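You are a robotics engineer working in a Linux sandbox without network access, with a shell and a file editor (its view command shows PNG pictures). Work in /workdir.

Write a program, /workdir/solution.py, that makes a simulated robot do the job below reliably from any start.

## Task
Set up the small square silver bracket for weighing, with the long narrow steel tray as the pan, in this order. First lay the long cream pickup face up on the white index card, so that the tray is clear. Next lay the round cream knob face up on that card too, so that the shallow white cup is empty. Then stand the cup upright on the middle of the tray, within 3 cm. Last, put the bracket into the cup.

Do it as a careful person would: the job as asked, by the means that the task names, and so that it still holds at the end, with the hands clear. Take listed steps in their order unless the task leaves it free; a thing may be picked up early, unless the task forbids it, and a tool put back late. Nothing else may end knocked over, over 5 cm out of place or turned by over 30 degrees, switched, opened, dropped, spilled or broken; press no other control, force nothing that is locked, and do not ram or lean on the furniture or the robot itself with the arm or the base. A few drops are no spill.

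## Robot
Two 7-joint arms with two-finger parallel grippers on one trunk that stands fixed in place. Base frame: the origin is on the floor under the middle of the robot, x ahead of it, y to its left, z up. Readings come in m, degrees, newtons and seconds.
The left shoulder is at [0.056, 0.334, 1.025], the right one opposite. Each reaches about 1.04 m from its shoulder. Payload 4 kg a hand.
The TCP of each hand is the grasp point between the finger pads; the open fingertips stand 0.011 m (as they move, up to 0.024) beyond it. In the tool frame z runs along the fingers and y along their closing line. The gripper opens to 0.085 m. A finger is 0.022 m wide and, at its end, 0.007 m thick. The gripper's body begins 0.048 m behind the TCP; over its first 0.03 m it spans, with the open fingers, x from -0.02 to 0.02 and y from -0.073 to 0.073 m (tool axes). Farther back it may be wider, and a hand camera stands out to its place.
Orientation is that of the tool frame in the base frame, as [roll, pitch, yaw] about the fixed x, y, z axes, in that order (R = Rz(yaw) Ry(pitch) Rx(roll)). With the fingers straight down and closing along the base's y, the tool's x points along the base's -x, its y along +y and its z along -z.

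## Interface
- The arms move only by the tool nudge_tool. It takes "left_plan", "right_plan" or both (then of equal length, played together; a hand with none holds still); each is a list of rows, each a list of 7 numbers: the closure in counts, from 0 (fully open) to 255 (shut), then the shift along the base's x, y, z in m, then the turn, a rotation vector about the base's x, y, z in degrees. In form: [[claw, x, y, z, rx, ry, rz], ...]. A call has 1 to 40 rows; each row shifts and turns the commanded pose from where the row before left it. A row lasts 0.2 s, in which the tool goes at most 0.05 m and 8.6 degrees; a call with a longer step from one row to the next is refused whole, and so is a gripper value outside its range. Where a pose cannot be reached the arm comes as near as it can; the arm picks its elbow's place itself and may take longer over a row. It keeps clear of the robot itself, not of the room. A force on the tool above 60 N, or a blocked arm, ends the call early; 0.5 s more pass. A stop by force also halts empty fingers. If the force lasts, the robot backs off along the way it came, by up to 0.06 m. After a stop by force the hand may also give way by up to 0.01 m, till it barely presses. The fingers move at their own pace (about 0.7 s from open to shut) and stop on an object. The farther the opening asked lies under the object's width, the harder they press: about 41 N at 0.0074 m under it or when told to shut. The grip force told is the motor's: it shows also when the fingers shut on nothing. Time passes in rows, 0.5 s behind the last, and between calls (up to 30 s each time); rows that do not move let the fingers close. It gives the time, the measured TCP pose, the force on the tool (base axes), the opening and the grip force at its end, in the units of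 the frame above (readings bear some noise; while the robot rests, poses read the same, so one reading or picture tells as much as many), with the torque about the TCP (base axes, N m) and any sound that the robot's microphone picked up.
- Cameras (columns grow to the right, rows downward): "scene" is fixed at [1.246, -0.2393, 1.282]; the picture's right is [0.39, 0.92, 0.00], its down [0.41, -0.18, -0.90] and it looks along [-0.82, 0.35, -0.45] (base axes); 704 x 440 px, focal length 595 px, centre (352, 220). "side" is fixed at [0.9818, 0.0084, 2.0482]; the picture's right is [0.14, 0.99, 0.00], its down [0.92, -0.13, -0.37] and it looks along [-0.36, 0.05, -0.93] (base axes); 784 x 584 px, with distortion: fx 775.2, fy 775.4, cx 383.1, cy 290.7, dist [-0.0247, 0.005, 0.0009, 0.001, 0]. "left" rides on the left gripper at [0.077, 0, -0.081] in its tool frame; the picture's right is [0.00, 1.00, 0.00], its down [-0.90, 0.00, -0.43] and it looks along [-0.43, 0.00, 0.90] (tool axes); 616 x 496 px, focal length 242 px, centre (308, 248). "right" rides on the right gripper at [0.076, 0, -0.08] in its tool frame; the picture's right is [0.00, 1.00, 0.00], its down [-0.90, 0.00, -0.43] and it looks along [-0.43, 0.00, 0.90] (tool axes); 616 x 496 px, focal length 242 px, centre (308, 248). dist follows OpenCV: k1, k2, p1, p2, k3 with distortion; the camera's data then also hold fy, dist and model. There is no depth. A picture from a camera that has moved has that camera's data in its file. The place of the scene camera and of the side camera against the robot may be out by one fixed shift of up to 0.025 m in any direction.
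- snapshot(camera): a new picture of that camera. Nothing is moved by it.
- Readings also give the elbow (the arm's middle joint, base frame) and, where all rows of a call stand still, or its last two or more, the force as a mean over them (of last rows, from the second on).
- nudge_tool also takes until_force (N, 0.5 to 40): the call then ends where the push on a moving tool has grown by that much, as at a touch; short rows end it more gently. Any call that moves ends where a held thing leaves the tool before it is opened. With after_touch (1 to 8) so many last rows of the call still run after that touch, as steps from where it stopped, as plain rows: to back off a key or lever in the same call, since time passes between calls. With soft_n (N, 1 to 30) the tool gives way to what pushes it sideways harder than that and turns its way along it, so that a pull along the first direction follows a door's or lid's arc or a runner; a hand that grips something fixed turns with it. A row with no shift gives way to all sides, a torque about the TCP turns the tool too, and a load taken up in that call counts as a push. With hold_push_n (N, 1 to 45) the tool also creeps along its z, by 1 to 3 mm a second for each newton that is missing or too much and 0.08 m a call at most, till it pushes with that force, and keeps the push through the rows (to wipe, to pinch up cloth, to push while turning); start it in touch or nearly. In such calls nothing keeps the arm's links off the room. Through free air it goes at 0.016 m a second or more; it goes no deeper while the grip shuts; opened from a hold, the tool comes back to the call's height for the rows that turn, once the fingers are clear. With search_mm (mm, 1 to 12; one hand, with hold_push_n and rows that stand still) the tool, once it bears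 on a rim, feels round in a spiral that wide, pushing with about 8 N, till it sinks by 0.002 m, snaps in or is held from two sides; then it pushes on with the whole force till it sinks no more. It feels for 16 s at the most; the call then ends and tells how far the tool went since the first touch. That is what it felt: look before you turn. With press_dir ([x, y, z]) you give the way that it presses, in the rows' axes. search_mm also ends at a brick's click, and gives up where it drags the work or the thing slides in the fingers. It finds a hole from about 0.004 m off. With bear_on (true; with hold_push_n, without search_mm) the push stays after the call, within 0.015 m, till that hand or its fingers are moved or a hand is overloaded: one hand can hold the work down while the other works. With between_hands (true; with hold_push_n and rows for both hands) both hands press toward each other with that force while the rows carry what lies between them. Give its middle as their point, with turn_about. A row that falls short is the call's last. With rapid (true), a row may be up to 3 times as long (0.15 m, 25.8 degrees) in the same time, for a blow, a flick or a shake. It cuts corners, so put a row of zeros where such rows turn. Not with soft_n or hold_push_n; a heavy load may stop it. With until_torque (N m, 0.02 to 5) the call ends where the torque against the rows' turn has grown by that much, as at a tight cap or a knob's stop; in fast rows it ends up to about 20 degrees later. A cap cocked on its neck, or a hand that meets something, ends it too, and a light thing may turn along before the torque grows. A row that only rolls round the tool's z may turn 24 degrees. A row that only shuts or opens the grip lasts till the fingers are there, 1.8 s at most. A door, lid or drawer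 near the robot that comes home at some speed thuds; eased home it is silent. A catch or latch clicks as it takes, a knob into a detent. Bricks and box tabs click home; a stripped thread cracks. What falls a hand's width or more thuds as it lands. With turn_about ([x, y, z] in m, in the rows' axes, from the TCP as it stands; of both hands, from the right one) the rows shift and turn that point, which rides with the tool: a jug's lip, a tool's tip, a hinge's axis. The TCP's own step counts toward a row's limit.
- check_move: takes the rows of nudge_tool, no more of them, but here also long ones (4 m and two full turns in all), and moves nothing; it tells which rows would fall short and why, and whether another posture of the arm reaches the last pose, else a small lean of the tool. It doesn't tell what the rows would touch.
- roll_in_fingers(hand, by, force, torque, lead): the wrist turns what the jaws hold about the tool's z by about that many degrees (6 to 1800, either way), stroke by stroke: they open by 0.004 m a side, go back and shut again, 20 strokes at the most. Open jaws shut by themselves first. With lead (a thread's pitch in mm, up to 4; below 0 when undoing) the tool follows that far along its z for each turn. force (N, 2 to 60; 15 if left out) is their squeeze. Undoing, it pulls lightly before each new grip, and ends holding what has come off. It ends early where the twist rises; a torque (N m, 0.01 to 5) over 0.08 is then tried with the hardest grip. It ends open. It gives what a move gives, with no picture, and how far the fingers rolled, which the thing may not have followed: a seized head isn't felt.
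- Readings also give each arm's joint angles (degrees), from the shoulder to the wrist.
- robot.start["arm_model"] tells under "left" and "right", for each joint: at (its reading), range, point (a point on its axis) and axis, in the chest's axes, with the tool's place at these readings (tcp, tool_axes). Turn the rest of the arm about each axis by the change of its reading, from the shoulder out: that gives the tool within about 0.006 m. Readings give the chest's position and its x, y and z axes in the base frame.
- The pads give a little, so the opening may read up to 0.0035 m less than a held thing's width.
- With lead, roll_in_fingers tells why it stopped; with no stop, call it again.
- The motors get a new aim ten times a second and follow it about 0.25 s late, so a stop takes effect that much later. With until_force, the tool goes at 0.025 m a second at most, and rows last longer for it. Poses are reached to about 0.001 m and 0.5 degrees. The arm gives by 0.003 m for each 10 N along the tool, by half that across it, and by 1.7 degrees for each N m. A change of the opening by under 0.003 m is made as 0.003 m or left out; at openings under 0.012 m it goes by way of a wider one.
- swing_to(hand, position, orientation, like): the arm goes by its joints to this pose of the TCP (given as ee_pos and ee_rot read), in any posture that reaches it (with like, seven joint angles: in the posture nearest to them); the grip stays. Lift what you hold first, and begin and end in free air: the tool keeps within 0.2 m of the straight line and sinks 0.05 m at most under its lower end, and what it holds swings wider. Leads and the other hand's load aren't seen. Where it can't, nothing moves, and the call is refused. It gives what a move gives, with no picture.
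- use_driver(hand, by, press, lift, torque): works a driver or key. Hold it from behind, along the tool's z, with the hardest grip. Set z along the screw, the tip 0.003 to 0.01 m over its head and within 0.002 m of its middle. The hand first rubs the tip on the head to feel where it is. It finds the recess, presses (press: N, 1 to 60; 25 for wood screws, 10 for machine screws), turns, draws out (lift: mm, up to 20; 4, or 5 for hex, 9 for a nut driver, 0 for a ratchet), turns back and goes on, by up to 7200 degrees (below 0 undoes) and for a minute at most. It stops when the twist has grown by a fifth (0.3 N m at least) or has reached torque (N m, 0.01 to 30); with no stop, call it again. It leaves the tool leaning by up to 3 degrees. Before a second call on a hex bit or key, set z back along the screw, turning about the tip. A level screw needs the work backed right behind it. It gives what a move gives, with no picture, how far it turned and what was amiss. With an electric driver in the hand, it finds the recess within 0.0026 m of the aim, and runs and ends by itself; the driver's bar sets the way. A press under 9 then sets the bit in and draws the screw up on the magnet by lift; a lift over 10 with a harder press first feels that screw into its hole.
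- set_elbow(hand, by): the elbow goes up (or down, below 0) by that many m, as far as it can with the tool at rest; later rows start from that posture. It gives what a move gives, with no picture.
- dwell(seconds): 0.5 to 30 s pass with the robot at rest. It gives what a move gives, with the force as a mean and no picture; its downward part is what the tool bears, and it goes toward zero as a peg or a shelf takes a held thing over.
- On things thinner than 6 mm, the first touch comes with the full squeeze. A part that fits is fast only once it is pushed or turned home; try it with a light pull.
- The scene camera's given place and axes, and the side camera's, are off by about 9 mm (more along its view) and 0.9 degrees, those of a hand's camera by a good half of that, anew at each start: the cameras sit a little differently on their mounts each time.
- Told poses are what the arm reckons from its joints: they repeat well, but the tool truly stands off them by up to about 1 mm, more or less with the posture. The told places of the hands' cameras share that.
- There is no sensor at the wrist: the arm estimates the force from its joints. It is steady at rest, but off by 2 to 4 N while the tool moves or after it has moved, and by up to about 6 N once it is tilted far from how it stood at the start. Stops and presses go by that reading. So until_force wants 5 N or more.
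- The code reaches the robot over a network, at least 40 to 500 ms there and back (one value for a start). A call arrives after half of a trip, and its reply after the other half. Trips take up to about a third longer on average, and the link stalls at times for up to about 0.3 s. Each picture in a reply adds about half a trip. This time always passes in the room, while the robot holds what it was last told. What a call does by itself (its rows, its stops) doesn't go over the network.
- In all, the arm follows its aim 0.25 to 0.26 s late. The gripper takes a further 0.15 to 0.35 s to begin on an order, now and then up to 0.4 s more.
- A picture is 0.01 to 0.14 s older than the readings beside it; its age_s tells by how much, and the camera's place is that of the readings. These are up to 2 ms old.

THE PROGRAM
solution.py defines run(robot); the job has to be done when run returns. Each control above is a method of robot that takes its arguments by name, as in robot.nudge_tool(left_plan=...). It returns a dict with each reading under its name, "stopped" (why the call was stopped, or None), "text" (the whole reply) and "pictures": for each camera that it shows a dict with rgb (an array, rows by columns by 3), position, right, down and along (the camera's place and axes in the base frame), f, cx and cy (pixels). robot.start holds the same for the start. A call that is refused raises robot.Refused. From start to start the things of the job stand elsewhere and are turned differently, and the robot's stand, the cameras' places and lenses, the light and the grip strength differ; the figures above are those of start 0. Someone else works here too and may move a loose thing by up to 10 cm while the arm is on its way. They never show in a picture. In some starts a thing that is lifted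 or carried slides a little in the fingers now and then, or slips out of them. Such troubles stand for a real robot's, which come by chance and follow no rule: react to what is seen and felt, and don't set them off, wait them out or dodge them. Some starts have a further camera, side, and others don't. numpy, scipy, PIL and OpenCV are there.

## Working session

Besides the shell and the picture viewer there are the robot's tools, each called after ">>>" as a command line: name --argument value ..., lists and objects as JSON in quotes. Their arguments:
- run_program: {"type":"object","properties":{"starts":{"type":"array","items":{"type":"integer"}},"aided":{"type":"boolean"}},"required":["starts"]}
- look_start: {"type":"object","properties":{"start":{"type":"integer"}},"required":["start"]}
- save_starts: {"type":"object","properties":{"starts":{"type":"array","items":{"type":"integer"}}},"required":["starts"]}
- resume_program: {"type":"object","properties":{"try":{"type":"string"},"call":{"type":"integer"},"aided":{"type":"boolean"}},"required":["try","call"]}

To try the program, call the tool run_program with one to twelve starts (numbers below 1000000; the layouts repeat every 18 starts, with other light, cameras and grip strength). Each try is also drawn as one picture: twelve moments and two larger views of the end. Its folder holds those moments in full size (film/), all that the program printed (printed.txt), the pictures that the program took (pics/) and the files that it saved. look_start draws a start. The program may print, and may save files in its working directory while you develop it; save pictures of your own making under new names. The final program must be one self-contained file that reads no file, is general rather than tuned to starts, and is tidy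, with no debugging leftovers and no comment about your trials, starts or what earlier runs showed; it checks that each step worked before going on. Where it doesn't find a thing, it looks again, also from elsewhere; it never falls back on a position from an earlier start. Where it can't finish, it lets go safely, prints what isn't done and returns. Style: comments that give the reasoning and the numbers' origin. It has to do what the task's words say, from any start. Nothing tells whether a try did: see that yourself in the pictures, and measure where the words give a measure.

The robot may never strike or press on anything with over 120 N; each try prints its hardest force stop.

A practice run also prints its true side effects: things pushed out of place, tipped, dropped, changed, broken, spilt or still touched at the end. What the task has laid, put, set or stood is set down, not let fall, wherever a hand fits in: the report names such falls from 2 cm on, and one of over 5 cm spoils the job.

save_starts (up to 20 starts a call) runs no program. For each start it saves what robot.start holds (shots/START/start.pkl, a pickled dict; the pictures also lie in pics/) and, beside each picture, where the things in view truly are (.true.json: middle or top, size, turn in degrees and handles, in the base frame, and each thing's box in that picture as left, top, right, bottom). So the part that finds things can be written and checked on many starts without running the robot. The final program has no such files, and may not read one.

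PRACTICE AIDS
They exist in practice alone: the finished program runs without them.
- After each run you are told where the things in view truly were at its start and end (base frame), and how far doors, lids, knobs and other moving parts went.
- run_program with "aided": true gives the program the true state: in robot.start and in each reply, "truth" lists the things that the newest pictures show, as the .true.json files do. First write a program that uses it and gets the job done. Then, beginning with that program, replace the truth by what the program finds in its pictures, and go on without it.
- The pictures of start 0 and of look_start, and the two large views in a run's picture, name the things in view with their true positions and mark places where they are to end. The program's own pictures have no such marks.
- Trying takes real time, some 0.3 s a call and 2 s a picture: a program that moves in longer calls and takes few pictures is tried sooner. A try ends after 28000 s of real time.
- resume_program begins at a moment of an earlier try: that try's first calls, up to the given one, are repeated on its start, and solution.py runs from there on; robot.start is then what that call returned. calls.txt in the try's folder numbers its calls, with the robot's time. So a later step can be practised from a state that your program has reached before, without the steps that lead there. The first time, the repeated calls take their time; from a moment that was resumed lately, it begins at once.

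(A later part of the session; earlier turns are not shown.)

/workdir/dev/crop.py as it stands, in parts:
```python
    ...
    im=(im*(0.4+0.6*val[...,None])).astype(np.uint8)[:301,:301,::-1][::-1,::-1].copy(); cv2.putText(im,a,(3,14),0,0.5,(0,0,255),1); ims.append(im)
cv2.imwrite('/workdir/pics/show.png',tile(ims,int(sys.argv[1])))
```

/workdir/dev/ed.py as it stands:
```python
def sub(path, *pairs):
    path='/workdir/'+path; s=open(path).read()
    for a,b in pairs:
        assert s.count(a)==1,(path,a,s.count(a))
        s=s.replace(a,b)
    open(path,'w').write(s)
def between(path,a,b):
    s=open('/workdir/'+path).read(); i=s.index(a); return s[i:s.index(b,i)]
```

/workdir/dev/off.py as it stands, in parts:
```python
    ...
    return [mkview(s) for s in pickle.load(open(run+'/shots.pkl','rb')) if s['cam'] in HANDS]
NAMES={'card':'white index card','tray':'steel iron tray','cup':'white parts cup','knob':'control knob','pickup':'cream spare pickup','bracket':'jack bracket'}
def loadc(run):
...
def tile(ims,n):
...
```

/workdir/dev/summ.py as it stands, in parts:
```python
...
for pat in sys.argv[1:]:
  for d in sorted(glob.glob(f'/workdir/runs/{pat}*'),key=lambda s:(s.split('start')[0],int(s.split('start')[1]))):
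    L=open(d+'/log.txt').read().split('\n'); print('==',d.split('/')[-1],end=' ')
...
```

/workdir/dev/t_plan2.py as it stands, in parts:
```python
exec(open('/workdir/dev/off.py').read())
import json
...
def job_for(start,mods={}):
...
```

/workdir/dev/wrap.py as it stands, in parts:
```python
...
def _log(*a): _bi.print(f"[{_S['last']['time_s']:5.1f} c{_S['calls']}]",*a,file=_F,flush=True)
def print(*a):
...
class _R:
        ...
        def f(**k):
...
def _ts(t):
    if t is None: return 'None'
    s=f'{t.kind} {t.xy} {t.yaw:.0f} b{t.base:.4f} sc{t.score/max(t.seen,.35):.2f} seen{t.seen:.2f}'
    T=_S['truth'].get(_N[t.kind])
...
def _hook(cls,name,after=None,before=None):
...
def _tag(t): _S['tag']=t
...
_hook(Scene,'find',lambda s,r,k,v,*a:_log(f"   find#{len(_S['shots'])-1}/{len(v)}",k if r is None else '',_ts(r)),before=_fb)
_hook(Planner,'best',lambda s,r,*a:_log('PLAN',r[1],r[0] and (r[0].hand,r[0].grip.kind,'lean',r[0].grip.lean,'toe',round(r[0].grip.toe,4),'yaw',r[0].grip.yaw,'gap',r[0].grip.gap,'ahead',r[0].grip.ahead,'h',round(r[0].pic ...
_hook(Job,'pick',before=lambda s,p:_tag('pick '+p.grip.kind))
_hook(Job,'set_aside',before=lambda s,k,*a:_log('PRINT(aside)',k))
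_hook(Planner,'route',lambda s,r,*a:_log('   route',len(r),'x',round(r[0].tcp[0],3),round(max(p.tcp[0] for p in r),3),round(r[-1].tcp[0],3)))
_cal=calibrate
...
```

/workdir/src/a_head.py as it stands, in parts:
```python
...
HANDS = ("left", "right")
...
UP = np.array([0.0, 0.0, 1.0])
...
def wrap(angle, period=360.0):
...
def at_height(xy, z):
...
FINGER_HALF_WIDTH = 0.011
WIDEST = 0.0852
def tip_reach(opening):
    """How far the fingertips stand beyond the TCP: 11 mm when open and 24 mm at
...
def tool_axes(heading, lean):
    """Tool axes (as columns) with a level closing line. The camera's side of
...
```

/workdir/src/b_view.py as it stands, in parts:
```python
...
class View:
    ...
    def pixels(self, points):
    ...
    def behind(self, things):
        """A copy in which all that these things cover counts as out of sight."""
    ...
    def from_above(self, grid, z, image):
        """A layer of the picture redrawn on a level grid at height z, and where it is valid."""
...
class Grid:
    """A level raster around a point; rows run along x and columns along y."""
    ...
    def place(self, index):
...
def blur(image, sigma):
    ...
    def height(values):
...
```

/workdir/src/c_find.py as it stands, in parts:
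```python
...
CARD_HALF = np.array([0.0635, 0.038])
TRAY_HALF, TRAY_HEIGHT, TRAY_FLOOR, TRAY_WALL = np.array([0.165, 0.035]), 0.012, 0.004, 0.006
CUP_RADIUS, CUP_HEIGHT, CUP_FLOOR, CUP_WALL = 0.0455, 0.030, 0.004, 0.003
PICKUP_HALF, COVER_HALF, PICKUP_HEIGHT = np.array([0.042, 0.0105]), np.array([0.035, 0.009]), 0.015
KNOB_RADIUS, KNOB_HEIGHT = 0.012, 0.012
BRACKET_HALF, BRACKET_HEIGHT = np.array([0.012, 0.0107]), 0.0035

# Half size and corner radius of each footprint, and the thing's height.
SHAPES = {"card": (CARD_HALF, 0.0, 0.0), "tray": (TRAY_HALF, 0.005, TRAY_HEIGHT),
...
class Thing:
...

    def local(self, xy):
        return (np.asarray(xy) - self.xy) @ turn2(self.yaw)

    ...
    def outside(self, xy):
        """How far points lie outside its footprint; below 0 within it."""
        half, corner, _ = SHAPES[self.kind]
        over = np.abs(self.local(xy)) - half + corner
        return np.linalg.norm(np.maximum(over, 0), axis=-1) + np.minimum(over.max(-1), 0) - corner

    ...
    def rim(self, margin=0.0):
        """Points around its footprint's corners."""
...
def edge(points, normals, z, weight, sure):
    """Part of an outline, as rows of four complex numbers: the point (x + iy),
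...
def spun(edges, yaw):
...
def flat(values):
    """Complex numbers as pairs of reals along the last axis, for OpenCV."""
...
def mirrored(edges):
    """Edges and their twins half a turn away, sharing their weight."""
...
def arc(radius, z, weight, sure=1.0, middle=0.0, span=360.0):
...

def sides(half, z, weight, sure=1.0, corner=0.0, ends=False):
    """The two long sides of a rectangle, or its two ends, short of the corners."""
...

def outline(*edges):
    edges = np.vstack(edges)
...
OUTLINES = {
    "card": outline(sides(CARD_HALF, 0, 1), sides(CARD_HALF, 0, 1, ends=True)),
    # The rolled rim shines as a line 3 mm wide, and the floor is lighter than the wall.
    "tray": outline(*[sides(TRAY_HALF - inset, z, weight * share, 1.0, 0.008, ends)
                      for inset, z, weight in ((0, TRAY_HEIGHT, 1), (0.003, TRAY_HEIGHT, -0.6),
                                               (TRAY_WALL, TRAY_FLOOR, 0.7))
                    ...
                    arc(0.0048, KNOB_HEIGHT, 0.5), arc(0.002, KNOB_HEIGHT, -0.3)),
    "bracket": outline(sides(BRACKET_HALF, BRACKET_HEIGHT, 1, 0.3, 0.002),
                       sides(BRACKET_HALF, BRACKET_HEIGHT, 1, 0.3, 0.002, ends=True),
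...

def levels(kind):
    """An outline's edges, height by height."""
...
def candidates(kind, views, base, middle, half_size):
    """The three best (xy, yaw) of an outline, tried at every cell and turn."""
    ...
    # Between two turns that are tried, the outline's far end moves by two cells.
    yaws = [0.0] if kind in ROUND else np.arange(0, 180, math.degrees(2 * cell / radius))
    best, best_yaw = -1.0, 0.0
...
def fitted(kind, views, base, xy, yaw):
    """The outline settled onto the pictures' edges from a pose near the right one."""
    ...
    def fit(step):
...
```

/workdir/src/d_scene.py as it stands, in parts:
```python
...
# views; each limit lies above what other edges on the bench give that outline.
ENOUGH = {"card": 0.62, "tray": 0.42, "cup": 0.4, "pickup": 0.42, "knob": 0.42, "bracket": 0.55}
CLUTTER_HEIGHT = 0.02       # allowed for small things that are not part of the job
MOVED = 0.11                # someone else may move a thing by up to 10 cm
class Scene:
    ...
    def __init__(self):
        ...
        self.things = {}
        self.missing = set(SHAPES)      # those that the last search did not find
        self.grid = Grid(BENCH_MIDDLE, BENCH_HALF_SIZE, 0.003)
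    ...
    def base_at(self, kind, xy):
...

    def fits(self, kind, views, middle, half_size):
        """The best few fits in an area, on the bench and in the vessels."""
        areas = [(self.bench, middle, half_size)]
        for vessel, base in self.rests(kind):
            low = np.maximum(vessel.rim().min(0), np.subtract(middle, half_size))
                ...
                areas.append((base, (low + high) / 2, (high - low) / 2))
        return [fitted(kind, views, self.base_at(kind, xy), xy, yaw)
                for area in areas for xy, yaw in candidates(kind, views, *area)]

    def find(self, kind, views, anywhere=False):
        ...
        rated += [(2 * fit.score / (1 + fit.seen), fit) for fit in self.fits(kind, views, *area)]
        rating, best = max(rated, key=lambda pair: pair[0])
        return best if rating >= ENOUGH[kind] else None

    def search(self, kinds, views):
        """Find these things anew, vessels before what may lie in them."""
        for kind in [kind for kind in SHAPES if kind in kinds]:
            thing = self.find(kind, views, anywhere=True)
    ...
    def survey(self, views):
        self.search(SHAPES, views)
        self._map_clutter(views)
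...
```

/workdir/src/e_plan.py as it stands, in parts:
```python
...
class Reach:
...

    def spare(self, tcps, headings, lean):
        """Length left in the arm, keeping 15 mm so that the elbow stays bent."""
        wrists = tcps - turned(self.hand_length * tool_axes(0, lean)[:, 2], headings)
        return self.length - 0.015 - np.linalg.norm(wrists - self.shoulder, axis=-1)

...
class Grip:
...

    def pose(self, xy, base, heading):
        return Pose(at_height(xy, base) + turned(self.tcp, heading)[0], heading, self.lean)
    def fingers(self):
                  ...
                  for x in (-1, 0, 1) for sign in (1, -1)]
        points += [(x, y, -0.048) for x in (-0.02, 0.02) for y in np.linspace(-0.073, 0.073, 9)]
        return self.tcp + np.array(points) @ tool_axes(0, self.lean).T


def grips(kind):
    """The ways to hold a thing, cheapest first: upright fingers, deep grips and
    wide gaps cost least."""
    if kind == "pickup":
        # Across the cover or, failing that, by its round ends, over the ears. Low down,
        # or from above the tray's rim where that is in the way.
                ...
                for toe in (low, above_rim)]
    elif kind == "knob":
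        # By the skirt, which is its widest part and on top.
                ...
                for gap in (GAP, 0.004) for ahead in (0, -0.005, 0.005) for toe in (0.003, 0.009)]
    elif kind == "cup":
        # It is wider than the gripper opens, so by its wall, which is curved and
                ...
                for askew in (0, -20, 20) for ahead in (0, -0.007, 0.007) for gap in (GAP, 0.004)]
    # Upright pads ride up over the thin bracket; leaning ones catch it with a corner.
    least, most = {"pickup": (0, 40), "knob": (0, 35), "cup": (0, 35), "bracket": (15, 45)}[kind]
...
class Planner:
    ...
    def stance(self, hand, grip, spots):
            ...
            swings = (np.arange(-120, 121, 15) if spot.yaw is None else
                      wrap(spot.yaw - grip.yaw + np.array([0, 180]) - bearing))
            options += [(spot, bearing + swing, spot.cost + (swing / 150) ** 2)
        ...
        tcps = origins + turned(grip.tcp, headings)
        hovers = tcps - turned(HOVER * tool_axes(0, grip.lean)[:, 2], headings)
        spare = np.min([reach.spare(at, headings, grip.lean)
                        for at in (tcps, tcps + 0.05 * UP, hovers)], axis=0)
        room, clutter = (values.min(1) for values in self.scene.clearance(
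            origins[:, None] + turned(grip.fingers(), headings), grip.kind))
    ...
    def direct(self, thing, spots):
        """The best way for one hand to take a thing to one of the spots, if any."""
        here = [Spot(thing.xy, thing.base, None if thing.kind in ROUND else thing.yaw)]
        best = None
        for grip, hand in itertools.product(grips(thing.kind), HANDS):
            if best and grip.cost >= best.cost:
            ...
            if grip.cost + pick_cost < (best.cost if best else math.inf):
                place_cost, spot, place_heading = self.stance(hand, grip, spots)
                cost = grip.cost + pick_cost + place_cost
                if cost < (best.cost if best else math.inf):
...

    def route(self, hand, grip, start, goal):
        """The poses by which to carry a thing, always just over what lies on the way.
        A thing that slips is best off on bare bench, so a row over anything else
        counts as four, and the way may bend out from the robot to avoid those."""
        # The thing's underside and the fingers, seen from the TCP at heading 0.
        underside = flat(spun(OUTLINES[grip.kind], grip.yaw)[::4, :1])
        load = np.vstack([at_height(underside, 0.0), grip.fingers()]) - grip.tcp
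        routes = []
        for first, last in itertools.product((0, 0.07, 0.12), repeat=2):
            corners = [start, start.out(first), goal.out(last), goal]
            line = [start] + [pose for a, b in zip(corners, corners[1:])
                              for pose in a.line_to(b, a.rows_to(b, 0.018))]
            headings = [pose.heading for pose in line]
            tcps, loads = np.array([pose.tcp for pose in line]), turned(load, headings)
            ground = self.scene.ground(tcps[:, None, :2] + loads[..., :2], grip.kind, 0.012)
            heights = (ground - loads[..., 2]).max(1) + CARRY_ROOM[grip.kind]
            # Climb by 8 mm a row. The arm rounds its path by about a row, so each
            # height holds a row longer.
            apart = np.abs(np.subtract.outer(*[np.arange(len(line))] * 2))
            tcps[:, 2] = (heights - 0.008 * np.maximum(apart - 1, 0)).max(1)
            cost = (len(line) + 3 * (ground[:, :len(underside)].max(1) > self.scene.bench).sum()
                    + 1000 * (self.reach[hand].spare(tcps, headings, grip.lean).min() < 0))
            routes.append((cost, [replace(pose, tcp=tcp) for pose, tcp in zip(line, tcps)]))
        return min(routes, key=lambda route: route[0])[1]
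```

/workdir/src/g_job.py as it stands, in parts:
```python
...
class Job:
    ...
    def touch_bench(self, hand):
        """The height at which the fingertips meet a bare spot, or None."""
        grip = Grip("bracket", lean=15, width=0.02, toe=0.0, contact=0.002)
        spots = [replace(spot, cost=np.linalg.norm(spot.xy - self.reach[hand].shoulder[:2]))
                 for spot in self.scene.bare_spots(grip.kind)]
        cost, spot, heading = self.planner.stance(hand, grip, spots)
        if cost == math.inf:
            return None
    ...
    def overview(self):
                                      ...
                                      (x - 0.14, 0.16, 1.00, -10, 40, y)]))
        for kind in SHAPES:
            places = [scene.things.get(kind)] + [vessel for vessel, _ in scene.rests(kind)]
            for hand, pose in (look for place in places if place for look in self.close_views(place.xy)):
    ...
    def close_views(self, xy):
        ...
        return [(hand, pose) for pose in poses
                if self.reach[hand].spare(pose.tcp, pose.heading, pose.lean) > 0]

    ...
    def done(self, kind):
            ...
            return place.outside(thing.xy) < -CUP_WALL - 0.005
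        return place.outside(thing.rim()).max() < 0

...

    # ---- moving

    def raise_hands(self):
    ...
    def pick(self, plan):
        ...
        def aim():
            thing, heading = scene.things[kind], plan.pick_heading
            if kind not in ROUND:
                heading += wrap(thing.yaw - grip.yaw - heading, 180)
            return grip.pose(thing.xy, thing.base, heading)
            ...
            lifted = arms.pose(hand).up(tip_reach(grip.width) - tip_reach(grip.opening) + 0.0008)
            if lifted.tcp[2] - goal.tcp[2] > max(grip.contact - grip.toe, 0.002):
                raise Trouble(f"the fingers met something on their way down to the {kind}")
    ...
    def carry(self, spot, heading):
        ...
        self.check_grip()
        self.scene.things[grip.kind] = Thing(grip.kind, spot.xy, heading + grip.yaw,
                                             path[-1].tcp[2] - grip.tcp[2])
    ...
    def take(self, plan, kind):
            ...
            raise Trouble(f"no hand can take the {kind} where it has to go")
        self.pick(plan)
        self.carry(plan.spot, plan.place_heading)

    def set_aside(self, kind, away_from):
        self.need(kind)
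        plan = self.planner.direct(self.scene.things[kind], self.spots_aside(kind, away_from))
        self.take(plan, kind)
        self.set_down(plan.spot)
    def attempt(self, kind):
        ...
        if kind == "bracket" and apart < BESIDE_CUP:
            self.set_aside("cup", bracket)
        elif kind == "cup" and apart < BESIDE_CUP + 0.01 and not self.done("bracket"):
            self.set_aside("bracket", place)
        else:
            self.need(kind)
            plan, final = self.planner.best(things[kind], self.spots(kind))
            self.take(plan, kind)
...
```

```bash
cd /workdir && cat > dev/t_knobviews.py <<'E'
exec(open('/workdir/dev/off.py').read())
ims=[]
for r in sys.argv[1:]:
    V,z=loadc('/workdir/runs/'+r); c=[]
    for i,v in enumerate(V):
        T=v.truth.get('control knob')
        if not T or T['tilt']<30: continue
        p=np.array(T['centre']); uv=v.pixels(p); d=v.eye-p
        if not(20<uv[0]<596 and 20<uv[1]<476) or not v.open_sight[int(uv[1]),int(uv[0])]: continue
        c.append((np.linalg.norm(d),math.degrees(math.acos(d[2]/np.linalg.norm(d))),i))
    c.sort(); print(r,[(i,round(d,2),round(a)) for d,a,i in c[:12]],len(c))
    for d,a,i in c[:4]+c[8::max(1,len(c)//5)][:4]:
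        v=V[i]; T=v.truth['control knob']; g=Grid(T['centre'][:2],0.03,0.03/75); im,_=v.from_above(g,T['centre'][2],v.rgb)
        im=im[:151,:151,::-1][::-1,::-1].copy(); cv2.putText(im,f'{i} {d:.2f} {a:.0f}',(2,12),0,0.4,(0,0,255),1); ims.append(im)
    while len(ims)%8: ims.append(ims[0]*0)
cv2.imwrite('/workdir/pics/show.png',tile(ims,8))
E
python3 dev/t_knobviews.py 027_start3003 027_start3001 027_start3005
```

```text
027_start3003 [(65, np.float64(0.22), 6), (96, np.float64(0.22), 6), (63, np.float64(0.22), 12), (94, np.float64(0.22), 12), (95, np.float64(0.23), 24), (64, np.float64(0.23), 24), (98, np.float64(0.23), 27), (67, np.float64(0.23), 26), (66, np.float64(0.24), 24), (97, np.float64(0.24), 24), (68, np.float64(0.25), 30), (99, np.float64(0.25), 30)] 46
027_start3001 [(84, np.float64(0.2), 3), (53, np.float64(0.2), 3), (51, np.float64(0.21), 18), (82, np.float64(0.21), 18), (83, np.float64(0.21), 30), (52, np.float64(0.22), 30), (46, np.float64(0.22), 23), (58, np.float64(0.28), 47), (89, np.float64(0.28), 47), (57, np.float64(0.29), 46), (88, np.float64(0.3), 46), (77, np.float64(0.3), 23)] 47
027_start3005 [(70, np.float64(0.19), 8), (39, np.float64(0.19), 8), (42, np.float64(0.19), 11), (73, np.float64(0.19), 11), (40, np.float64(0.2), 11), (71, np.float64(0.2), 11), (72, np.float64(0.2), 23), (41, np.float64(0.2), 23), (37, np.float64(0.21), 20), (68, np.float64(0.21), 19), (69, np.float64(0.21), 31), (38, np.float64(0.21), 31)] 33
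```

View /workdir/pics/show.png

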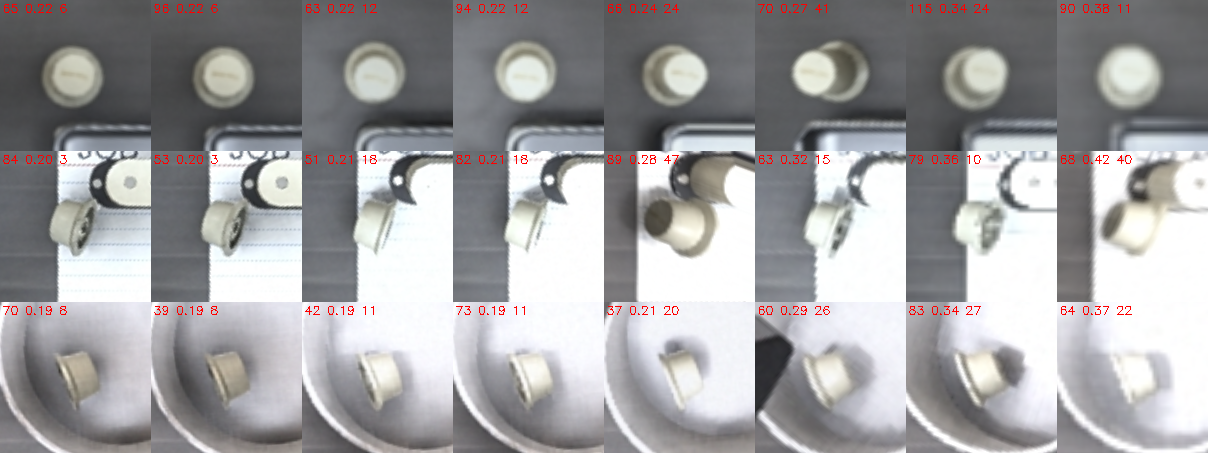

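```bash
cd /workdir
cp -r src src_v3; python3 - <<'E'
exec(open('/workdir/dev/off.py').read())
ims=[]
for r,i,z in (('027_start3001',84,0.010),('027_start3005',70,0.014),('027_start3003',65,0.012),('027_start3003',65,0.002)):
    V,b=loadc('/workdir/runs/'+r); v=V[i]; T=v.truth['control knob']
    g=Grid(T['centre'][:2],0.018,0.018/150); im,_=v.from_above(g,0.8+z,v.rgb); im=im[:301,:301,::-1].copy()
    if T['tilt']==76: im=cv2.warpAffine(im,cv2.getRotationMatrix2D((150,150),-T['yaw'],1),(301,301))
    for k in range(-16,17,2):
        p=int(round(150+k/0.12)); c=(0,0,255) if k%4==0 else (255,0,0)
        cv2.line(im,(p,0),(p,10),c); cv2.line(im,(0,p),(10,p),c)
        if k%4==0: cv2.putText(im,str(k),(p-8,22),0,0.35,c); cv2.putText(im,str(k),(12,p+4),0,0.35,c)
    ims.append(im)
cv2.imwrite('/workdir/pics/show.png',tile(ims,4))
E
```

```text
(no output)
```

View /workdir/pics/show.png

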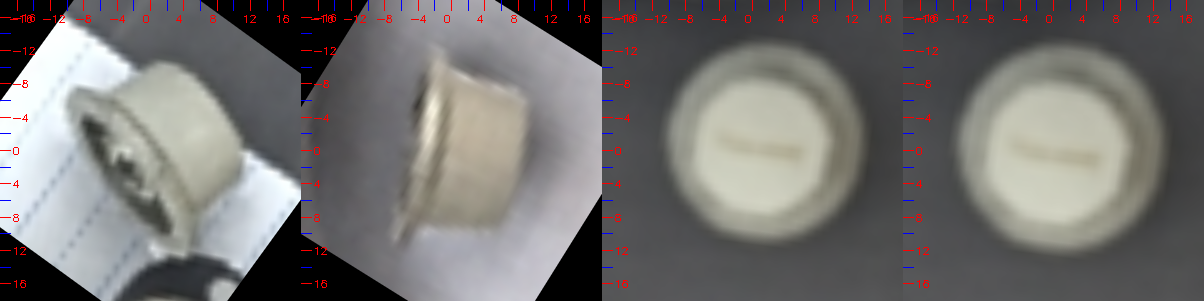

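```bash
cd /workdir && python3 - <<'E'
exec(open('dev/ed.py').read())
import re
# ---------------- things
sub('src/c_find.py',
(between('src/c_find.py','# Half size and corner radius of each footprint','    def local(self'),
'''KINDS = ("card", "tray", "cup", "pickup", "knob", "bracket")    # vessels before their contents
# A thing's form is its kind, but for a knob that has fallen on its side or on its skirt.
FALLEN = ("tipped knob", "upturned knob")
ROUND = ("cup", "knob", "upturned knob")

# Half size and corner radius of each form's footprint, and its height.
SHAPES = {"card": (CARD_HALF, 0.0, 0.0), "tray": (TRAY_HALF, 0.005, TRAY_HEIGHT),
          "cup": (CUP_RADIUS, CUP_RADIUS, CUP_HEIGHT),
          "pickup": (PICKUP_HALF, PICKUP_HALF[1], PICKUP_HEIGHT),
          "knob": (KNOB_RADIUS, KNOB_RADIUS, KNOB_HEIGHT),
          "upturned knob": (KNOB_RADIUS, KNOB_RADIUS, KNOB_HEIGHT),
          "tipped knob": (KNOB_RADIUS, KNOB_RADIUS, 2 * KNOB_RADIUS),
          "bracket": (BRACKET_HALF, 0.0, BRACKET_HEIGHT)}


def kind_of(form):
    return form.split()[-1]


def period(form):
    """The turn after which a form that is not round looks the same again."""
    return 360 if form == "tipped knob" else 180


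@dataclass(frozen=True, eq=False)
class Thing:
    form: str
    xy: np.ndarray
    yaw: float
    base: float             # height of its underside
    score: float = 0.0      # the share of its outline that the pictures bear out
    seen: float = 0.0       # and the share that was in sight

    @property
    def kind(self):
        return kind_of(self.form)

    @property
    def top(self):
        return self.base + SHAPES[self.form][2]

'''),
('''        half, corner, _ = SHAPES[self.kind]
        over''','''        half, corner, _ = SHAPES[self.form]
        over'''),
('''        half, corner, _ = SHAPES[self.kind]
        angles''','''        half, corner, _ = SHAPES[self.form]
        angles'''),
(between('src/c_find.py','def sides(half','def outline('),
'''def line(start, end, z, weight, sure=1.0):
    """A straight edge, with the inside on its left."""
    count = max(6, int(abs(end - start) / 0.002))
    normal = -1j * (end - start) / abs(end - start)
    return edge(np.linspace(start, end, count), np.full(count, normal), z, weight, sure)


def sides(half, z, weight, sure=1.0, corner=0.0, ends=False):
    """The two long sides of a rectangle, or its two ends, short of the corners."""
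    (along, across), normal = (half[::-1], 1) if ends else (half, 1j)
    start, end = (normal * complex(across, sign * (along - corner)) for sign in (-1, 1))
    return mirrored(line(start, end, z, weight, sure))


'''),
('''    "bracket": outline(sides(''','''    "upturned knob": outline(arc(KNOB_RADIUS, 0.001, 1, 0.0), arc(0.0083, KNOB_HEIGHT, 1, 0.7)),
    # Its skirt is toward +x: the two flanks, and the upper edges of cap and skirt.
    "tipped knob": outline(line(-0.0055 - 0.0085j, 0.003 - 0.0098j, 0.01, 1, 0.0),
                           line(0.003 + 0.0098j, -0.0055 + 0.0085j, 0.01, 1, 0.0),
                           line(-0.0073 + 0.006j, -0.0073 - 0.006j, 0.015, 1, 0.0),
                           line(0.0038 - 0.011j, 0.0038 + 0.011j, 0.019, 1.5, 0.3)),
    "bracket": outline(sides('''))
s=open('src/c_find.py').read(); i=s.index('def levels(kind)')
s=s[:i]+s[i:].replace('kind','form').replace('np.arange(0, 180, math.degrees(2 * cell / radius))','np.arange(0, period(form), math.degrees(2 * cell / radius))')
open('src/c_find.py','w').write(s)
E
sed -n '/^def levels/,$p' src/c_find.py | grep -n form; grep -n "kind" src/d_scene.py src/e_plan.py | wc -l
python3 - <<'E'
exec(open('/workdir/dev/off.py').read())
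# tint of the knob against the picture's median, in many runs
for r in sorted(glob.glob('/workdir/runs/020*'))+['/workdir/runs/027_start3001','/workdir/runs/027_start3003','/workdir/runs/027_start3005']:
    V,z=loadc(r); out=[]
    for v in V:
        T=v.truth.get('control knob')
        if not T or (r.count('027') and T['tilt']<30): continue
        p=np.array(T['centre']); uv=v.pixels(p); d=np.linalg.norm(v.eye-p)
        if d>0.26 or not(20<uv[0]<596 and 20<uv[1]<476) or not v.open_sight[int(uv[1]),int(uv[0])]: continue
        t=blur(v.tones[...,1],1.5); m=np.median(t[v.open_sight>0]); k=int(242*0.012/d)
        w=t[int(uv[1])-k:int(uv[1])+k+1,int(uv[0])-k:int(uv[0])+k+1]
        out.append(f"{np.percentile(w,75)-m:.2f}/{(t[v.open_sight>0]-m>0.08).mean()*100:.0f}%")
    print(r[-10:],*out[:10])
E
```

```text
1:def levels(form):
3:    edges = OUTLINES[form]
7:def candidates(form, views, base, middle, half_size):
9:    radius = np.abs(OUTLINES[form][:, 0]).max()
14:              for z, edges in levels(form).items()]
16:    yaws = [0.0] if form in ROUND else np.arange(0, period(form), math.degrees(2 * cell / radius))
35:def fitted(form, views, base, xy, yaw):
37:    points = spun(OUTLINES[form], yaw)[:, :1]
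40:    for z, edges in levels(form).items():
45:        turned = 0.0 if form in ROUND else math.degrees(0.001 * step[2] / np.abs(points).max())
61:    return Thing(form, *pose(step), base, *fit(step))
46
20_start12 0.07/0% 0.11/0% 0.17/1% 0.11/0%
20_start19 0.09/0% 0.05/0% 0.15/1% 0.11/0% 0.01/0%
_start2005 0.08/0% 0.12/0% 0.13/6% 0.07/1%
_start2011 0.07/0% 0.13/0% 0.15/1% 0.11/0%
_start2037 0.03/0% 0.09/0% 0.13/1% 0.05/0% 0.11/1%
_start2047 0.04/0% 0.10/0% 0.07/0% 0.14/1% 0.12/1% 0.05/0%
_start2052 0.11/0% 0.17/0% 0.12/0% 0.05/0% 0.11/1%
_start2056 0.05/0% 0.10/0% 0.13/1% 0.06/0% 0.09/1% 0.03/9% 0.05/1% 0.09/1%
20_start21 0.09/0% 0.12/0% 0.14/2% 0.11/1% 0.12/1%
20_start22 0.06/0% 0.10/0% 0.12/1% 0.06/0% 0.11/1% 0.04/11% 0.06/4%
020_start6 0.11/0% 0.11/1% 0.10/0% 0.14/0% 0.11/0% 0.06/0%
tart777778 0.10/0% 0.14/0% 0.16/1% 0.14/1%
_start3001 0.06/0% 0.06/6% 0.06/2% 0.09/8% 0.06/6% 0.06/2% 0.09/8%
_start3003 0.06/0% 0.06/0% 0.10/7% 0.09/0% 0.11/0% 0.05/2% 0.05/0% 0.07/0% 0.10/7% 0.09/0%
_start3005 0.01/0% 0.01/0% 0.02/0% 0.11/2% 0.07/0% 0.01/0% 0.02/1% 0.00/0% 0.02/0% 0.11/2%
```

```bash
cd /workdir && cat > dev/t_fallen.py <<'E'
exec(open('/workdir/dev/off.py').read())
if os.environ.get('P'): exec(open(os.environ['P']).read())
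def truth_things(v,z):
    out={}
    for k,n in NAMES.items():
        T=v.truth.get(n)
        if T: out[k]=Thing(k,np.array(T['centre'][:2]),T['yaw'],z+(T['foot_top_z'][0]-0.8 if T['tilt']<30 else 0))
    return out
rows=[]
for r in sys.argv[1:]:
    V,z=loadc('/workdir/runs/'+r); seen=set()
    for i,v in enumerate(V):
        T=v.truth.get('control knob')
        if not T or T['tilt']<30: continue
        p=np.array(T['centre']); uv=v.pixels(p); d=v.eye-p; D=np.linalg.norm(d); a=math.degrees(math.acos(d[2]/D))
        key=(round(D,2),round(a/2),*np.round(p,2))
        if D>0.27 or a>45 or key in seen or not(20<uv[0]<596 and 20<uv[1]<476) or not v.open_sight[int(uv[1]),int(uv[0])]: continue
        seen.add(key)
        sc=Scene(); sc.bench=z; sc.things=truth_things(v,z)
        w=[v.behind([sc.things[k] for k in('pickup','bracket') if k in sc.things])]
        s=f"{r[-4:]} #{i} d{D:.2f} a{a:.0f} t{T['tilt']}"
        for form in ('knob',)+FALLEN:
            F=sc.fits(form,w,p[:2],MOVED)+sc.fits(form,w,p[:2],0.004)
            near=max([f for f in F if np.linalg.norm(f.xy-p[:2])<0.007],key=lambda f:f.score,default=None)
            far=max([f for f in F if np.linalg.norm(f.xy-p[:2])>=0.007],key=lambda f:f.score,default=None)
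            s+=f" | {form[:3]} {near.score if near else 0:.2f}"+(f" y{wrap(near.yaw):4.0f} e{np.linalg.norm(near.xy-p[:2])*1000:.1f}" if near and form=='tipped knob' else '')+f" far {far.score if far else 0:.2f}"
        print(s)
E
python3 dev/t_fallen.py 027_start3001 027_start3003 027_start3005
```

```text
3001 #46 d0.22 a23 t76 | kno 0.12 far 0.30 | tip 0.54 y-110 e1.7 far 0.52 | upt 0.29 far 0.31
3001 #51 d0.21 a18 t76 | kno 0.13 far 0.32 | tip 0.33 y  89 e7.0 far 0.49 | upt 0.17 far 0.32
3001 #52 d0.22 a30 t76 | kno 0.11 far 0.24 | tip 0.40 y  75 e4.8 far 0.48 | upt 0.19 far 0.31
3001 #53 d0.20 a3 t76 | kno 0.20 far 0.29 | tip 0.57 y-105 e1.4 far 0.47 | upt 0.24 far 0.32
3001 #83 d0.21 a30 t76 | kno 0.13 far 0.24 | tip 0.23 y-171 e1.7 far 0.49 | upt 0.19 far 0.31
3001 #84 d0.20 a3 t76 | kno 0.21 far 0.31 | tip 0.55 y-106 e1.7 far 0.48 | upt 0.26 far 0.30
3003 #63 d0.22 a12 t180 | kno 0.25 far 0.22 | tip 0.43 y 161 e1.9 far 0.46 | upt 0.79 far 0.32
3003 #64 d0.23 a24 t180 | kno 0.36 far 0.26 | tip 0.48 y-152 e2.6 far 0.46 | upt 0.77 far 0.27
3003 #65 d0.22 a6 t180 | kno 0.10 far 0.25 | tip 0.40 y -29 e1.6 far 0.35 | upt 0.81 far 0.27
3003 #66 d0.24 a24 t180 | kno 0.38 far 0.20 | tip 0.47 y -54 e0.6 far 0.43 | upt 0.82 far 0.25
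3003 #67 d0.23 a26 t180 | kno 0.34 far 0.17 | tip 0.44 y-142 e1.3 far 0.45 | upt 0.80 far 0.23
3003 #68 d0.25 a30 t180 | kno 0.05 far 0.34 | tip 0.48 y -32 e2.2 far 0.47 | upt 0.75 far 0.25
3005 #32 d0.23 a13 t76 | kno 0.15 far 0.25 | tip 0.50 y 110 e1.1 far 0.37 | upt 0.30 far 0.27
3005 #37 d0.21 a20 t76 | kno 0.25 far 0.19 | tip 0.47 y 113 e1.3 far 0.41 | upt 0.36 far 0.23
3005 #38 d0.21 a31 t76 | kno 0.17 far 0.28 | tip 0.46 y 109 e1.2 far 0.48 | upt 0.34 far 0.22
3005 #39 d0.19 a8 t76 | kno 0.20 far 0.19 | tip 0.70 y 112 e1.0 far 0.33 | upt 0.39 far 0.27
3005 #40 d0.20 a11 t76 | kno 0.22 far 0.21 | tip 0.60 y 112 e1.2 far 0.43 | upt 0.36 far 0.29
3005 #41 d0.20 a23 t76 | kno 0.17 far 0.25 | tip 0.43 y 113 e1.4 far 0.44 | upt 0.32 far 0.25
3005 #42 d0.19 a11 t76 | kno 0.10 far 0.19 | tip 0.62 y 108 e1.3 far 0.47 | upt 0.22 far 0.26
3005 #69 d0.21 a31 t76 | kno 0.14 far 0.30 | tip 0.49 y 108 e1.0 far 0.42 | upt 0.34 far 0.25
```

```bash
cd /workdir && python3 - <<'E'
exec(open('dev/ed.py').read())
sub('src/e_plan.py',
(between('src/e_plan.py','@dataclass(frozen=True, eq=False)\nclass Grip:','    def pose(self, xy, base'),
'''@dataclass(frozen=True, eq=False)
class Grip:
    """A way to hold a thing. Unless there is a `flip`, the lean stays the same
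    from picking up to setting down, so the thing stays level."""
    form: str
    lean: float
    width: float            # between the pads
    toe: float              # the fingertips' lowest corner above the thing's underside
    depth: float            # and under the height at which the pads bear on it
    tcp: np.ndarray         # the TCP from the middle of its underside, at heading 0
    yaw: float = 0.0        # the thing's yaw less the heading
    gap: float = GAP
    flip: float = 0.0       # the change of lean that turns a fallen knob over
    cost: float = 0.0

    @property
    def kind(self):
        return kind_of(self.form)

    @property
    def opening(self):
        return min(self.width + 2 * self.gap, WIDEST)

    @property
    def landed(self):
        """The grip after its flip. The knob then stands on an edge, with its middle
        about 11 mm up, and settles into its next form when it is let go."""
        if not self.flip:
            return self
        lever = self.tcp - SHAPES[self.form][2] / 2 * UP
        return replace(self, form="knob" if self.form == "tipped knob" else "tipped knob", flip=0,
                       lean=self.lean + self.flip,
                       tcp=Rotation.from_euler("y", -self.flip, degrees=True).apply(lever) + 0.011 * UP)

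'''),
('''        points += [(x, y, -0.048) for x in (-0.02, 0.02) for y in np.linspace(-0.073, 0.073, 9)]
        return self.tcp + np.array(points) @ tool_axes(0, self.lean).T


def grips(kind):
    """The ways to hold a thing, cheapest first: upright fingers, deep grips and
    wide gaps cost least."""
''','''        points += [(x, y, z) for x, z in ((-0.02, -0.048), (0.02, -0.048), (-0.045, -0.1), (0.09, -0.07))
                   for y in np.linspace(-0.073, 0.073, 7)]
        return self.tcp + np.array(points) @ tool_axes(0, self.lean).T


def pinch(form, lean, width, toe, contact, ahead=0.0, aside=0.0, cost=0.0, **more):
    """The grip whose pads bear on a thing at the height `contact`, with the thing's
    middle so far ahead of them and to their left. Upright fingers cost least."""
    sin, cos, depth = math.sin(math.radians(lean)), math.cos(math.radians(lean)), contact - toe
    # At that height the leaning pad spans from `rear` to `front` of its lowest corner.
    rear = -depth * sin / cos
    front = min(depth * cos / max(sin, 1e-6), (2 * FINGER_HALF_WIDTH - depth * sin) / cos)
    corner = np.array([-(rear + front) / 2 - ahead, -aside, toe])
    tcp = corner - tool_axes(0, lean) @ [-FINGER_HALF_WIDTH, 0, tip_reach(width)]
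    return Grip(form, lean, width, toe, depth, tcp, cost=cost + (lean / 20) ** 2, **more)


def grips(form):
    """The ways to hold a thing, cheapest first: deep grips and wide gaps cost least."""
    leans = range(0, 41 if form == "pickup" else 36, 5)
'''),
('    if kind == "pickup":\n        # Across the cover','    if form == "pickup":\n        # Across the cover'),
('    elif kind == "knob":','    elif form == "knob":'),
('''    elif kind == "cup":''','''    elif form in FALLEN:
        # It topples into its next form once it is tilted past its edge: that takes 25
        # degrees from its side and 65 from its skirt. Where there is no room for the
        # leans that this calls for, it is first moved as it lies.
        hold, flips = {
            "tipped knob": (dict(width=2 * KNOB_RADIUS, contact=0.011), {0: 55, 180: -55}),
            "upturned knob": (dict(width=0.02, contact=0.006), {180: -75})}[form]
        ways = [dict(hold, toe=0.003, yaw=yaw, gap=gap, flip=share * flip, cost=(gap < GAP) + 12 * (1 - share))
                for yaw, flip in flips.items() for share in (1, 0) for gap in (GAP, 0.004)]
        leans = range(0, 61, 5)
    elif form == "cup":'''),
(between('src/e_plan.py','    # Upright pads ride up','@dataclass(frozen=True, eq=False)\nclass Spot'),
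'''        # Upright pads ride up over so thin a thing; leaning ones catch it with a corner.
        leans = range(15, 46, 5)
    # Beyond these leans the camera or the wrist comes too near the bench.
    return sorted((pinch(form, lean, **way) for way in ways for lean in leans
                   if -20 <= lean + way.get("flip", 0) <= 60), key=lambda grip: grip.cost)


'''),
('''                      wrap(spot.yaw - grip.yaw + np.array([0, 180]) - bearing))''',
 '''                      wrap(spot.yaw - grip.yaw + np.arange(0, 360, period(grip.form)) - bearing))'''),
('None if thing.kind in ROUND else thing.yaw)]','None if thing.form in ROUND else thing.yaw)]'),
('itertools.product(grips(thing.kind), HANDS)','itertools.product(grips(thing.form), HANDS)'),
('self.stance(hand, grip, spots)\n                cost = grip.cost','self.stance(hand, grip.landed, spots)\n                cost = grip.cost'),
('''    def spare(self, tcps, headings, lean):
        """Length left in the arm, keeping 15 mm so that the elbow stays bent."""
        wrists = tcps - turned(self.hand_length * tool_axes(0, lean)[:, 2], headings)
''','''    def spare(self, tcps, ways):
        """Length left in the arm with the fingers pointing these ways, keeping 15 mm
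        so that the elbow stays bent."""
        wrists = tcps - self.hand_length * ways
'''),
('''        hovers = tcps - turned(HOVER * tool_axes(0, grip.lean)[:, 2], headings)
        spare = np.min([reach.spare(at, headings, grip.lean)
                        for at in (tcps, tcps + 0.05 * UP, hovers)], axis=0)
''','''        ways = turned(tool_axes(0, grip.lean)[:, 2], headings)
        spare = reach.spare(np.array([tcps, tcps + 0.05 * UP, tcps - HOVER * ways]), ways).min(0)
'''),
(between('src/e_plan.py','    def route(self','        return min(routes'),
'''    def route(self, hand, grip, start, goal):
        """The poses by which to carry a thing, always just over what lies on the way.
        A thing that slips is best off low over bare bench, so the way may bend out
        from the robot; the one with the least area under it is taken."""
        # The thing's underside and the fingers, in the tool's axes.
        underside = at_height(flat(spun(OUTLINES[grip.form], grip.yaw)[::4, :1]), 0.0)
        load = (np.vstack([underside, grip.fingers()]) - grip.tcp) @ tool_axes(0, grip.lean)
        routes = []
        for first, last in itertools.product((0, 0.07, 0.12), repeat=2):
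            corners = [start, start.out(first), goal.out(last), goal]
            line = [start] + [pose for a, b in zip(corners, corners[1:])
                              for pose in a.line_to(b, a.rows_to(b, 0.018))]
            tcps, axes = np.array([pose.tcp for pose in line]), np.array([pose.axes for pose in line])
            loads = load @ axes.transpose(0, 2, 1)
            ground = self.scene.ground(tcps[:, None, :2] + loads[..., :2], grip.kind, 0.012)
            heights = (ground - loads[..., 2]).max(1) + CARRY_ROOM[grip.kind]
            # Climb by 8 mm a row. The arm rounds its path by about a row, so each
            # height holds a row longer.
            apart = np.abs(np.subtract.outer(*[np.arange(len(line))] * 2))
            tcps[:, 2] = (heights - 0.008 * np.maximum(apart - 1, 0)).max(1)
            area = (tcps[:, 2] + loads[..., 2].min(1) - self.scene.bench).sum()
            too_far = self.reach[hand].spare(tcps, axes[..., 2]).min() < 0
            routes.append(((too_far, area), [replace(pose, tcp=tcp) for pose, tcp in zip(line, tcps)]))
'''))
sub('src/d_scene.py',
('"knob": 0.42, "bracket": 0.55}','"knob": 0.42, "bracket": 0.55,\n          "upturned knob": 0.5, "tipped knob": 0.45}'),
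('self.missing = set(SHAPES) ','self.missing = set(KINDS)  '),
('for kind in SHAPES if kind in kinds','for kind in KINDS if kind in kinds'),
('self.search(SHAPES, views)','self.search(KINDS, views)'),
('''    def fits(self, kind, views, middle, half_size):
        """The best few fits in an area, on the bench and in the vessels."""
        areas = [(self.bench, middle, half_size)]
''','''    def fits(self, form, views, middle, half_size):
        """The best few fits in an area, on the bench and in the vessels."""
        kind, areas = kind_of(form), [(self.bench, middle, half_size)]
'''),
('''        return [fitted(kind, views, self.base_at(kind, xy), xy, yaw)
                for area in areas for xy, yaw in candidates(kind, views, *area)]''',
'''        return [fitted(form, views, self.base_at(kind, xy), xy, yaw)
                for area in areas for xy, yaw in candidates(form, views, *area)]'''),
('''        rating, best = max(rated, key=lambda pair: pair[0])
        return best if rating >= ENOUGH[kind] else None
''','''        if kind == "knob" and known:
            views = [view.behind(thing for thing in self.others(kind) if thing.kind in ("pickup", "bracket"))
                     for view in views]
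            rated += [(fit.score, fit) for form in FALLEN for fit in self.fits(form, views, known.xy, MOVED)]
        rating, best = max(rated, key=lambda pair: pair[0] - ENOUGH[pair[1].form])
        return best if rating >= ENOUGH[best.form] else None
'''))
sub('src/g_job.py',
('grip = Grip("bracket", lean=15, width=0.02, toe=0.0, contact=0.002)','grip = pinch("bracket", lean=15, width=0.02, toe=0.0, contact=0.002)'),
('        for kind in SHAPES:\n','        for kind in KINDS:\n'),
('.spare(pose.tcp, pose.heading, pose.lean) > 0','.spare(pose.tcp, pose.axes[:, 2]) > 0'),
('        return place.outside(thing.rim()).max() < 0','        return thing.form == kind and place.outside(thing.rim()).max() < 0'),
('            if kind not in ROUND:\n                heading += wrap(thing.yaw - grip.yaw - heading, 180)','            if grip.form not in ROUND:\n                heading += wrap(thing.yaw - grip.yaw - heading, 180)'),
('max(grip.contact - grip.toe, 0.002)','max(grip.depth, 0.002)'),
('Thing(grip.kind, spot.xy, heading + grip.yaw,','Thing(grip.form, spot.xy, heading + grip.yaw,'),
('''        self.pick(plan)
        self.carry(''','''        self.pick(plan)
        self.held = plan.hand, plan.grip.landed
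        self.carry('''),
('''    def set_aside(self, kind, away_from):
        self.need(kind)
        plan = self.planner.direct(self.scene.things[kind], self.spots_aside(kind, away_from))
''','''    def set_aside(self, kind, spots):
        self.need(kind)
        plan = self.planner.direct(self.scene.things[kind], spots)
'''),
('self.set_aside("cup", bracket)','self.set_aside("cup", self.spots_aside("cup", bracket))'),
('''            self.set_aside("bracket", place)
        else:
            self.need(kind)
''','''            self.set_aside("bracket", self.spots_aside("bracket", place))
        elif kind in things and things[kind].form in FALLEN:
            self.set_aside(kind, self.handy_spots(kind, HANDS))
        else:
            self.need(kind)
'''),
('''    # ---- moving
''','''    def handy_spots(self, kind, hands):
        """The bare places nearest to a shoulder, where any heading and lean is in reach."""
        spots = [replace(spot, cost=5 * min(np.linalg.norm(spot.xy - self.reach[hand].shoulder[:2])
                                            for hand in hands))
                 for spot in self.scene.bare_spots(kind)]
        return sorted(spots, key=lambda spot: spot.cost)[:40]

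    # ---- moving
'''),
('''        spots = [replace(spot, cost=np.linalg.norm(spot.xy - self.reach[hand].shoulder[:2]))
                 for spot in self.scene.bare_spots(grip.kind)]
        cost, spot, heading = self.planner.stance(hand, grip, spots)
''','''        cost, spot, heading = self.planner.stance(hand, grip, self.handy_spots(grip.kind, [hand]))
'''))
sub('dev/wrap.py',("s=f'{t.kind} {t.xy}","s=f'{t.form} {t.xy}"),("'ahead',r[0].grip.ahead,",""),
("_hook(Job,'pick',before=lambda s,p:_tag('pick '+p.grip.kind))","_hook(Job,'pick',before=lambda s,p:(_tag('pick '+p.grip.kind),p.grip.form in FALLEN and _log('PRINT right',p.hand,p.grip.form,'lean',p.grip.lean,'flip',p.grip.flip,'h',round(p.pick_heading),round(p.place_heading),p.spot.xy,round(float(p.cost),1))))"),
("round(r[-1].tcp[0],3)))","round(r[-1].tcp[0],3),'h',*[round((p.tcp[2]-a[1].tcp[2]-.8)*1000) for p in r[::3]]))"))
E
python3 dev/build.py dev; python3 dev/t_plan2.py | head -18 | cut -c1-120 | sed -n '1p;6p;9p;18p'
cat > dev/t_plan4.py <<'E'
exec(open('/workdir/dev/t_plan2.py').read().split("if __name__")[0])
for s in (3,0,8):
  for where,off,base in (('cup',[0,0],.804),('cup',[.024,0],.804),('tray',[.06,0.1],.8),('card',[-.02,.03],.8)):
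    out=[]
    for form,yaw in [('upturned knob',0)]+[('tipped knob',y) for y in (0,60,90,135,180,-90)]:
        j=job_for(s); T=j.scene.things; T['pickup']=Thing('pickup',T['card'].xy+[.014,-.008],90,.8)
        T['knob']=Thing(form,T[where].xy+off,yaw,base)
        p=j.planner.direct(T['knob'],j.handy_spots('knob',HANDS))
        out.append('NONE' if p is None else f"{p.hand[0]} l{p.grip.lean}{p.grip.flip:+.0f} c{p.cost:.0f}")
    print(s,where,off,' | '.join(out))
E
time python3 dev/t_plan4.py
```

```text
0 pi r l10 t5 y90 c4.0 | kn l l15 t3 y0 c1.4 | cu l l0 t11 y0 c0.0 | br l l15 t1 y0 c1.6
5 pi l l25 t9 y0 c5.2 | kn l l25 t3 y0 c2.5 | cu l l0 t11 y0 c0.0 | br r l20 t1 y90 c1.8
8 pi r l20 t5 y90 c4.0 | kn l l25 t3 y0 c2.5 | cu l l10 t11 y0 c0.3 | br l l30 t1 y0 c3.2
17 pi l l20 t5 y90 c4.8 | kn l l25 t3 y0 c2.2 | cu l l0 t11 y0 c0.0 | br l l15 t1 y0 c3.6
3 cup [0, 0] l l0+0 c15 | l l0+55 c3 | l l0+55 c3 | l l0+55 c3 | l l35-55 c6 | l l35-55 c6 | l l0+55 c3
3 cup [0.024, 0] r l55-75 c21 | l l0+55 c13 | l l0+55 c14 | l l0+55 c14 | l l35-55 c17 | l l35-55 c17 | l l0+55 c14
3 tray [0.06, 0.1] r l55-75 c10 | l l0+55 c2 | l l35-55 c8 | l l0+55 c14 | l l35-55 c7 | l l35-55 c6 | l l0+55 c14
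3 card [-0.02, 0.03] r l55-75 c10 | r l0+55 c2 | r l0+55 c14 | r l0+55 c14 | r l0+55 c3 | r l35-55 c6 | r l0+55 c14
0 cup [0, 0] l l0+0 c15 | l l0+55 c3 | l l0+55 c3 | l l0+55 c4 | l l35-55 c7 | l l35-55 c7 | l l0+55 c4
0 cup [0.024, 0] r l55-75 c22 | l l0+55 c14 | l l0+55 c14 | l l0+55 c14 | l l35-55 c17 | l l35-55 c17 | l l0+55 c14
0 tray [0.06, 0.1] l l55-75 c11 | l l0+55 c3 | l l0+55 c14 | l l0+55 c5 | l l35-55 c8 | l l35-55 c6 | l l0+55 c5
0 card [-0.02, 0.03] r l55-75 c11 | r l0+55 c3 | r l0+55 c14 | r l0+55 c14 | r l0+55 c4 | r l35-55 c6 | r l0+55 c14
8 cup [0, 0] l l5+0 c16 | l l5+55 c4 | l l5+55 c5 | NONE | l l35-55 c7 | l l35-55 c7 | NONE
8 cup [0.024, 0] l l55-75 c22 | l l10+0 c27 | l l20+0 c28 | NONE | l l35-55 c18 | l l35-55 c18 | NONE
8 tray [0.06, 0.1] r l55-75 c11 | l l15+0 c16 | r l55+0 c25 | NONE | l l35-55 c9 | l l35-55 c7 | NONE
8 card [-0.02, 0.03] r l55-75 c11 | r l5+55 c3 | r l5+55 c14 | r l5+55 c15 | r l0+55 c5 | r l35-55 c7 | r l0+55 c16
real	0m24.755s
user	0m24.397s
sys	0m0.477s
```

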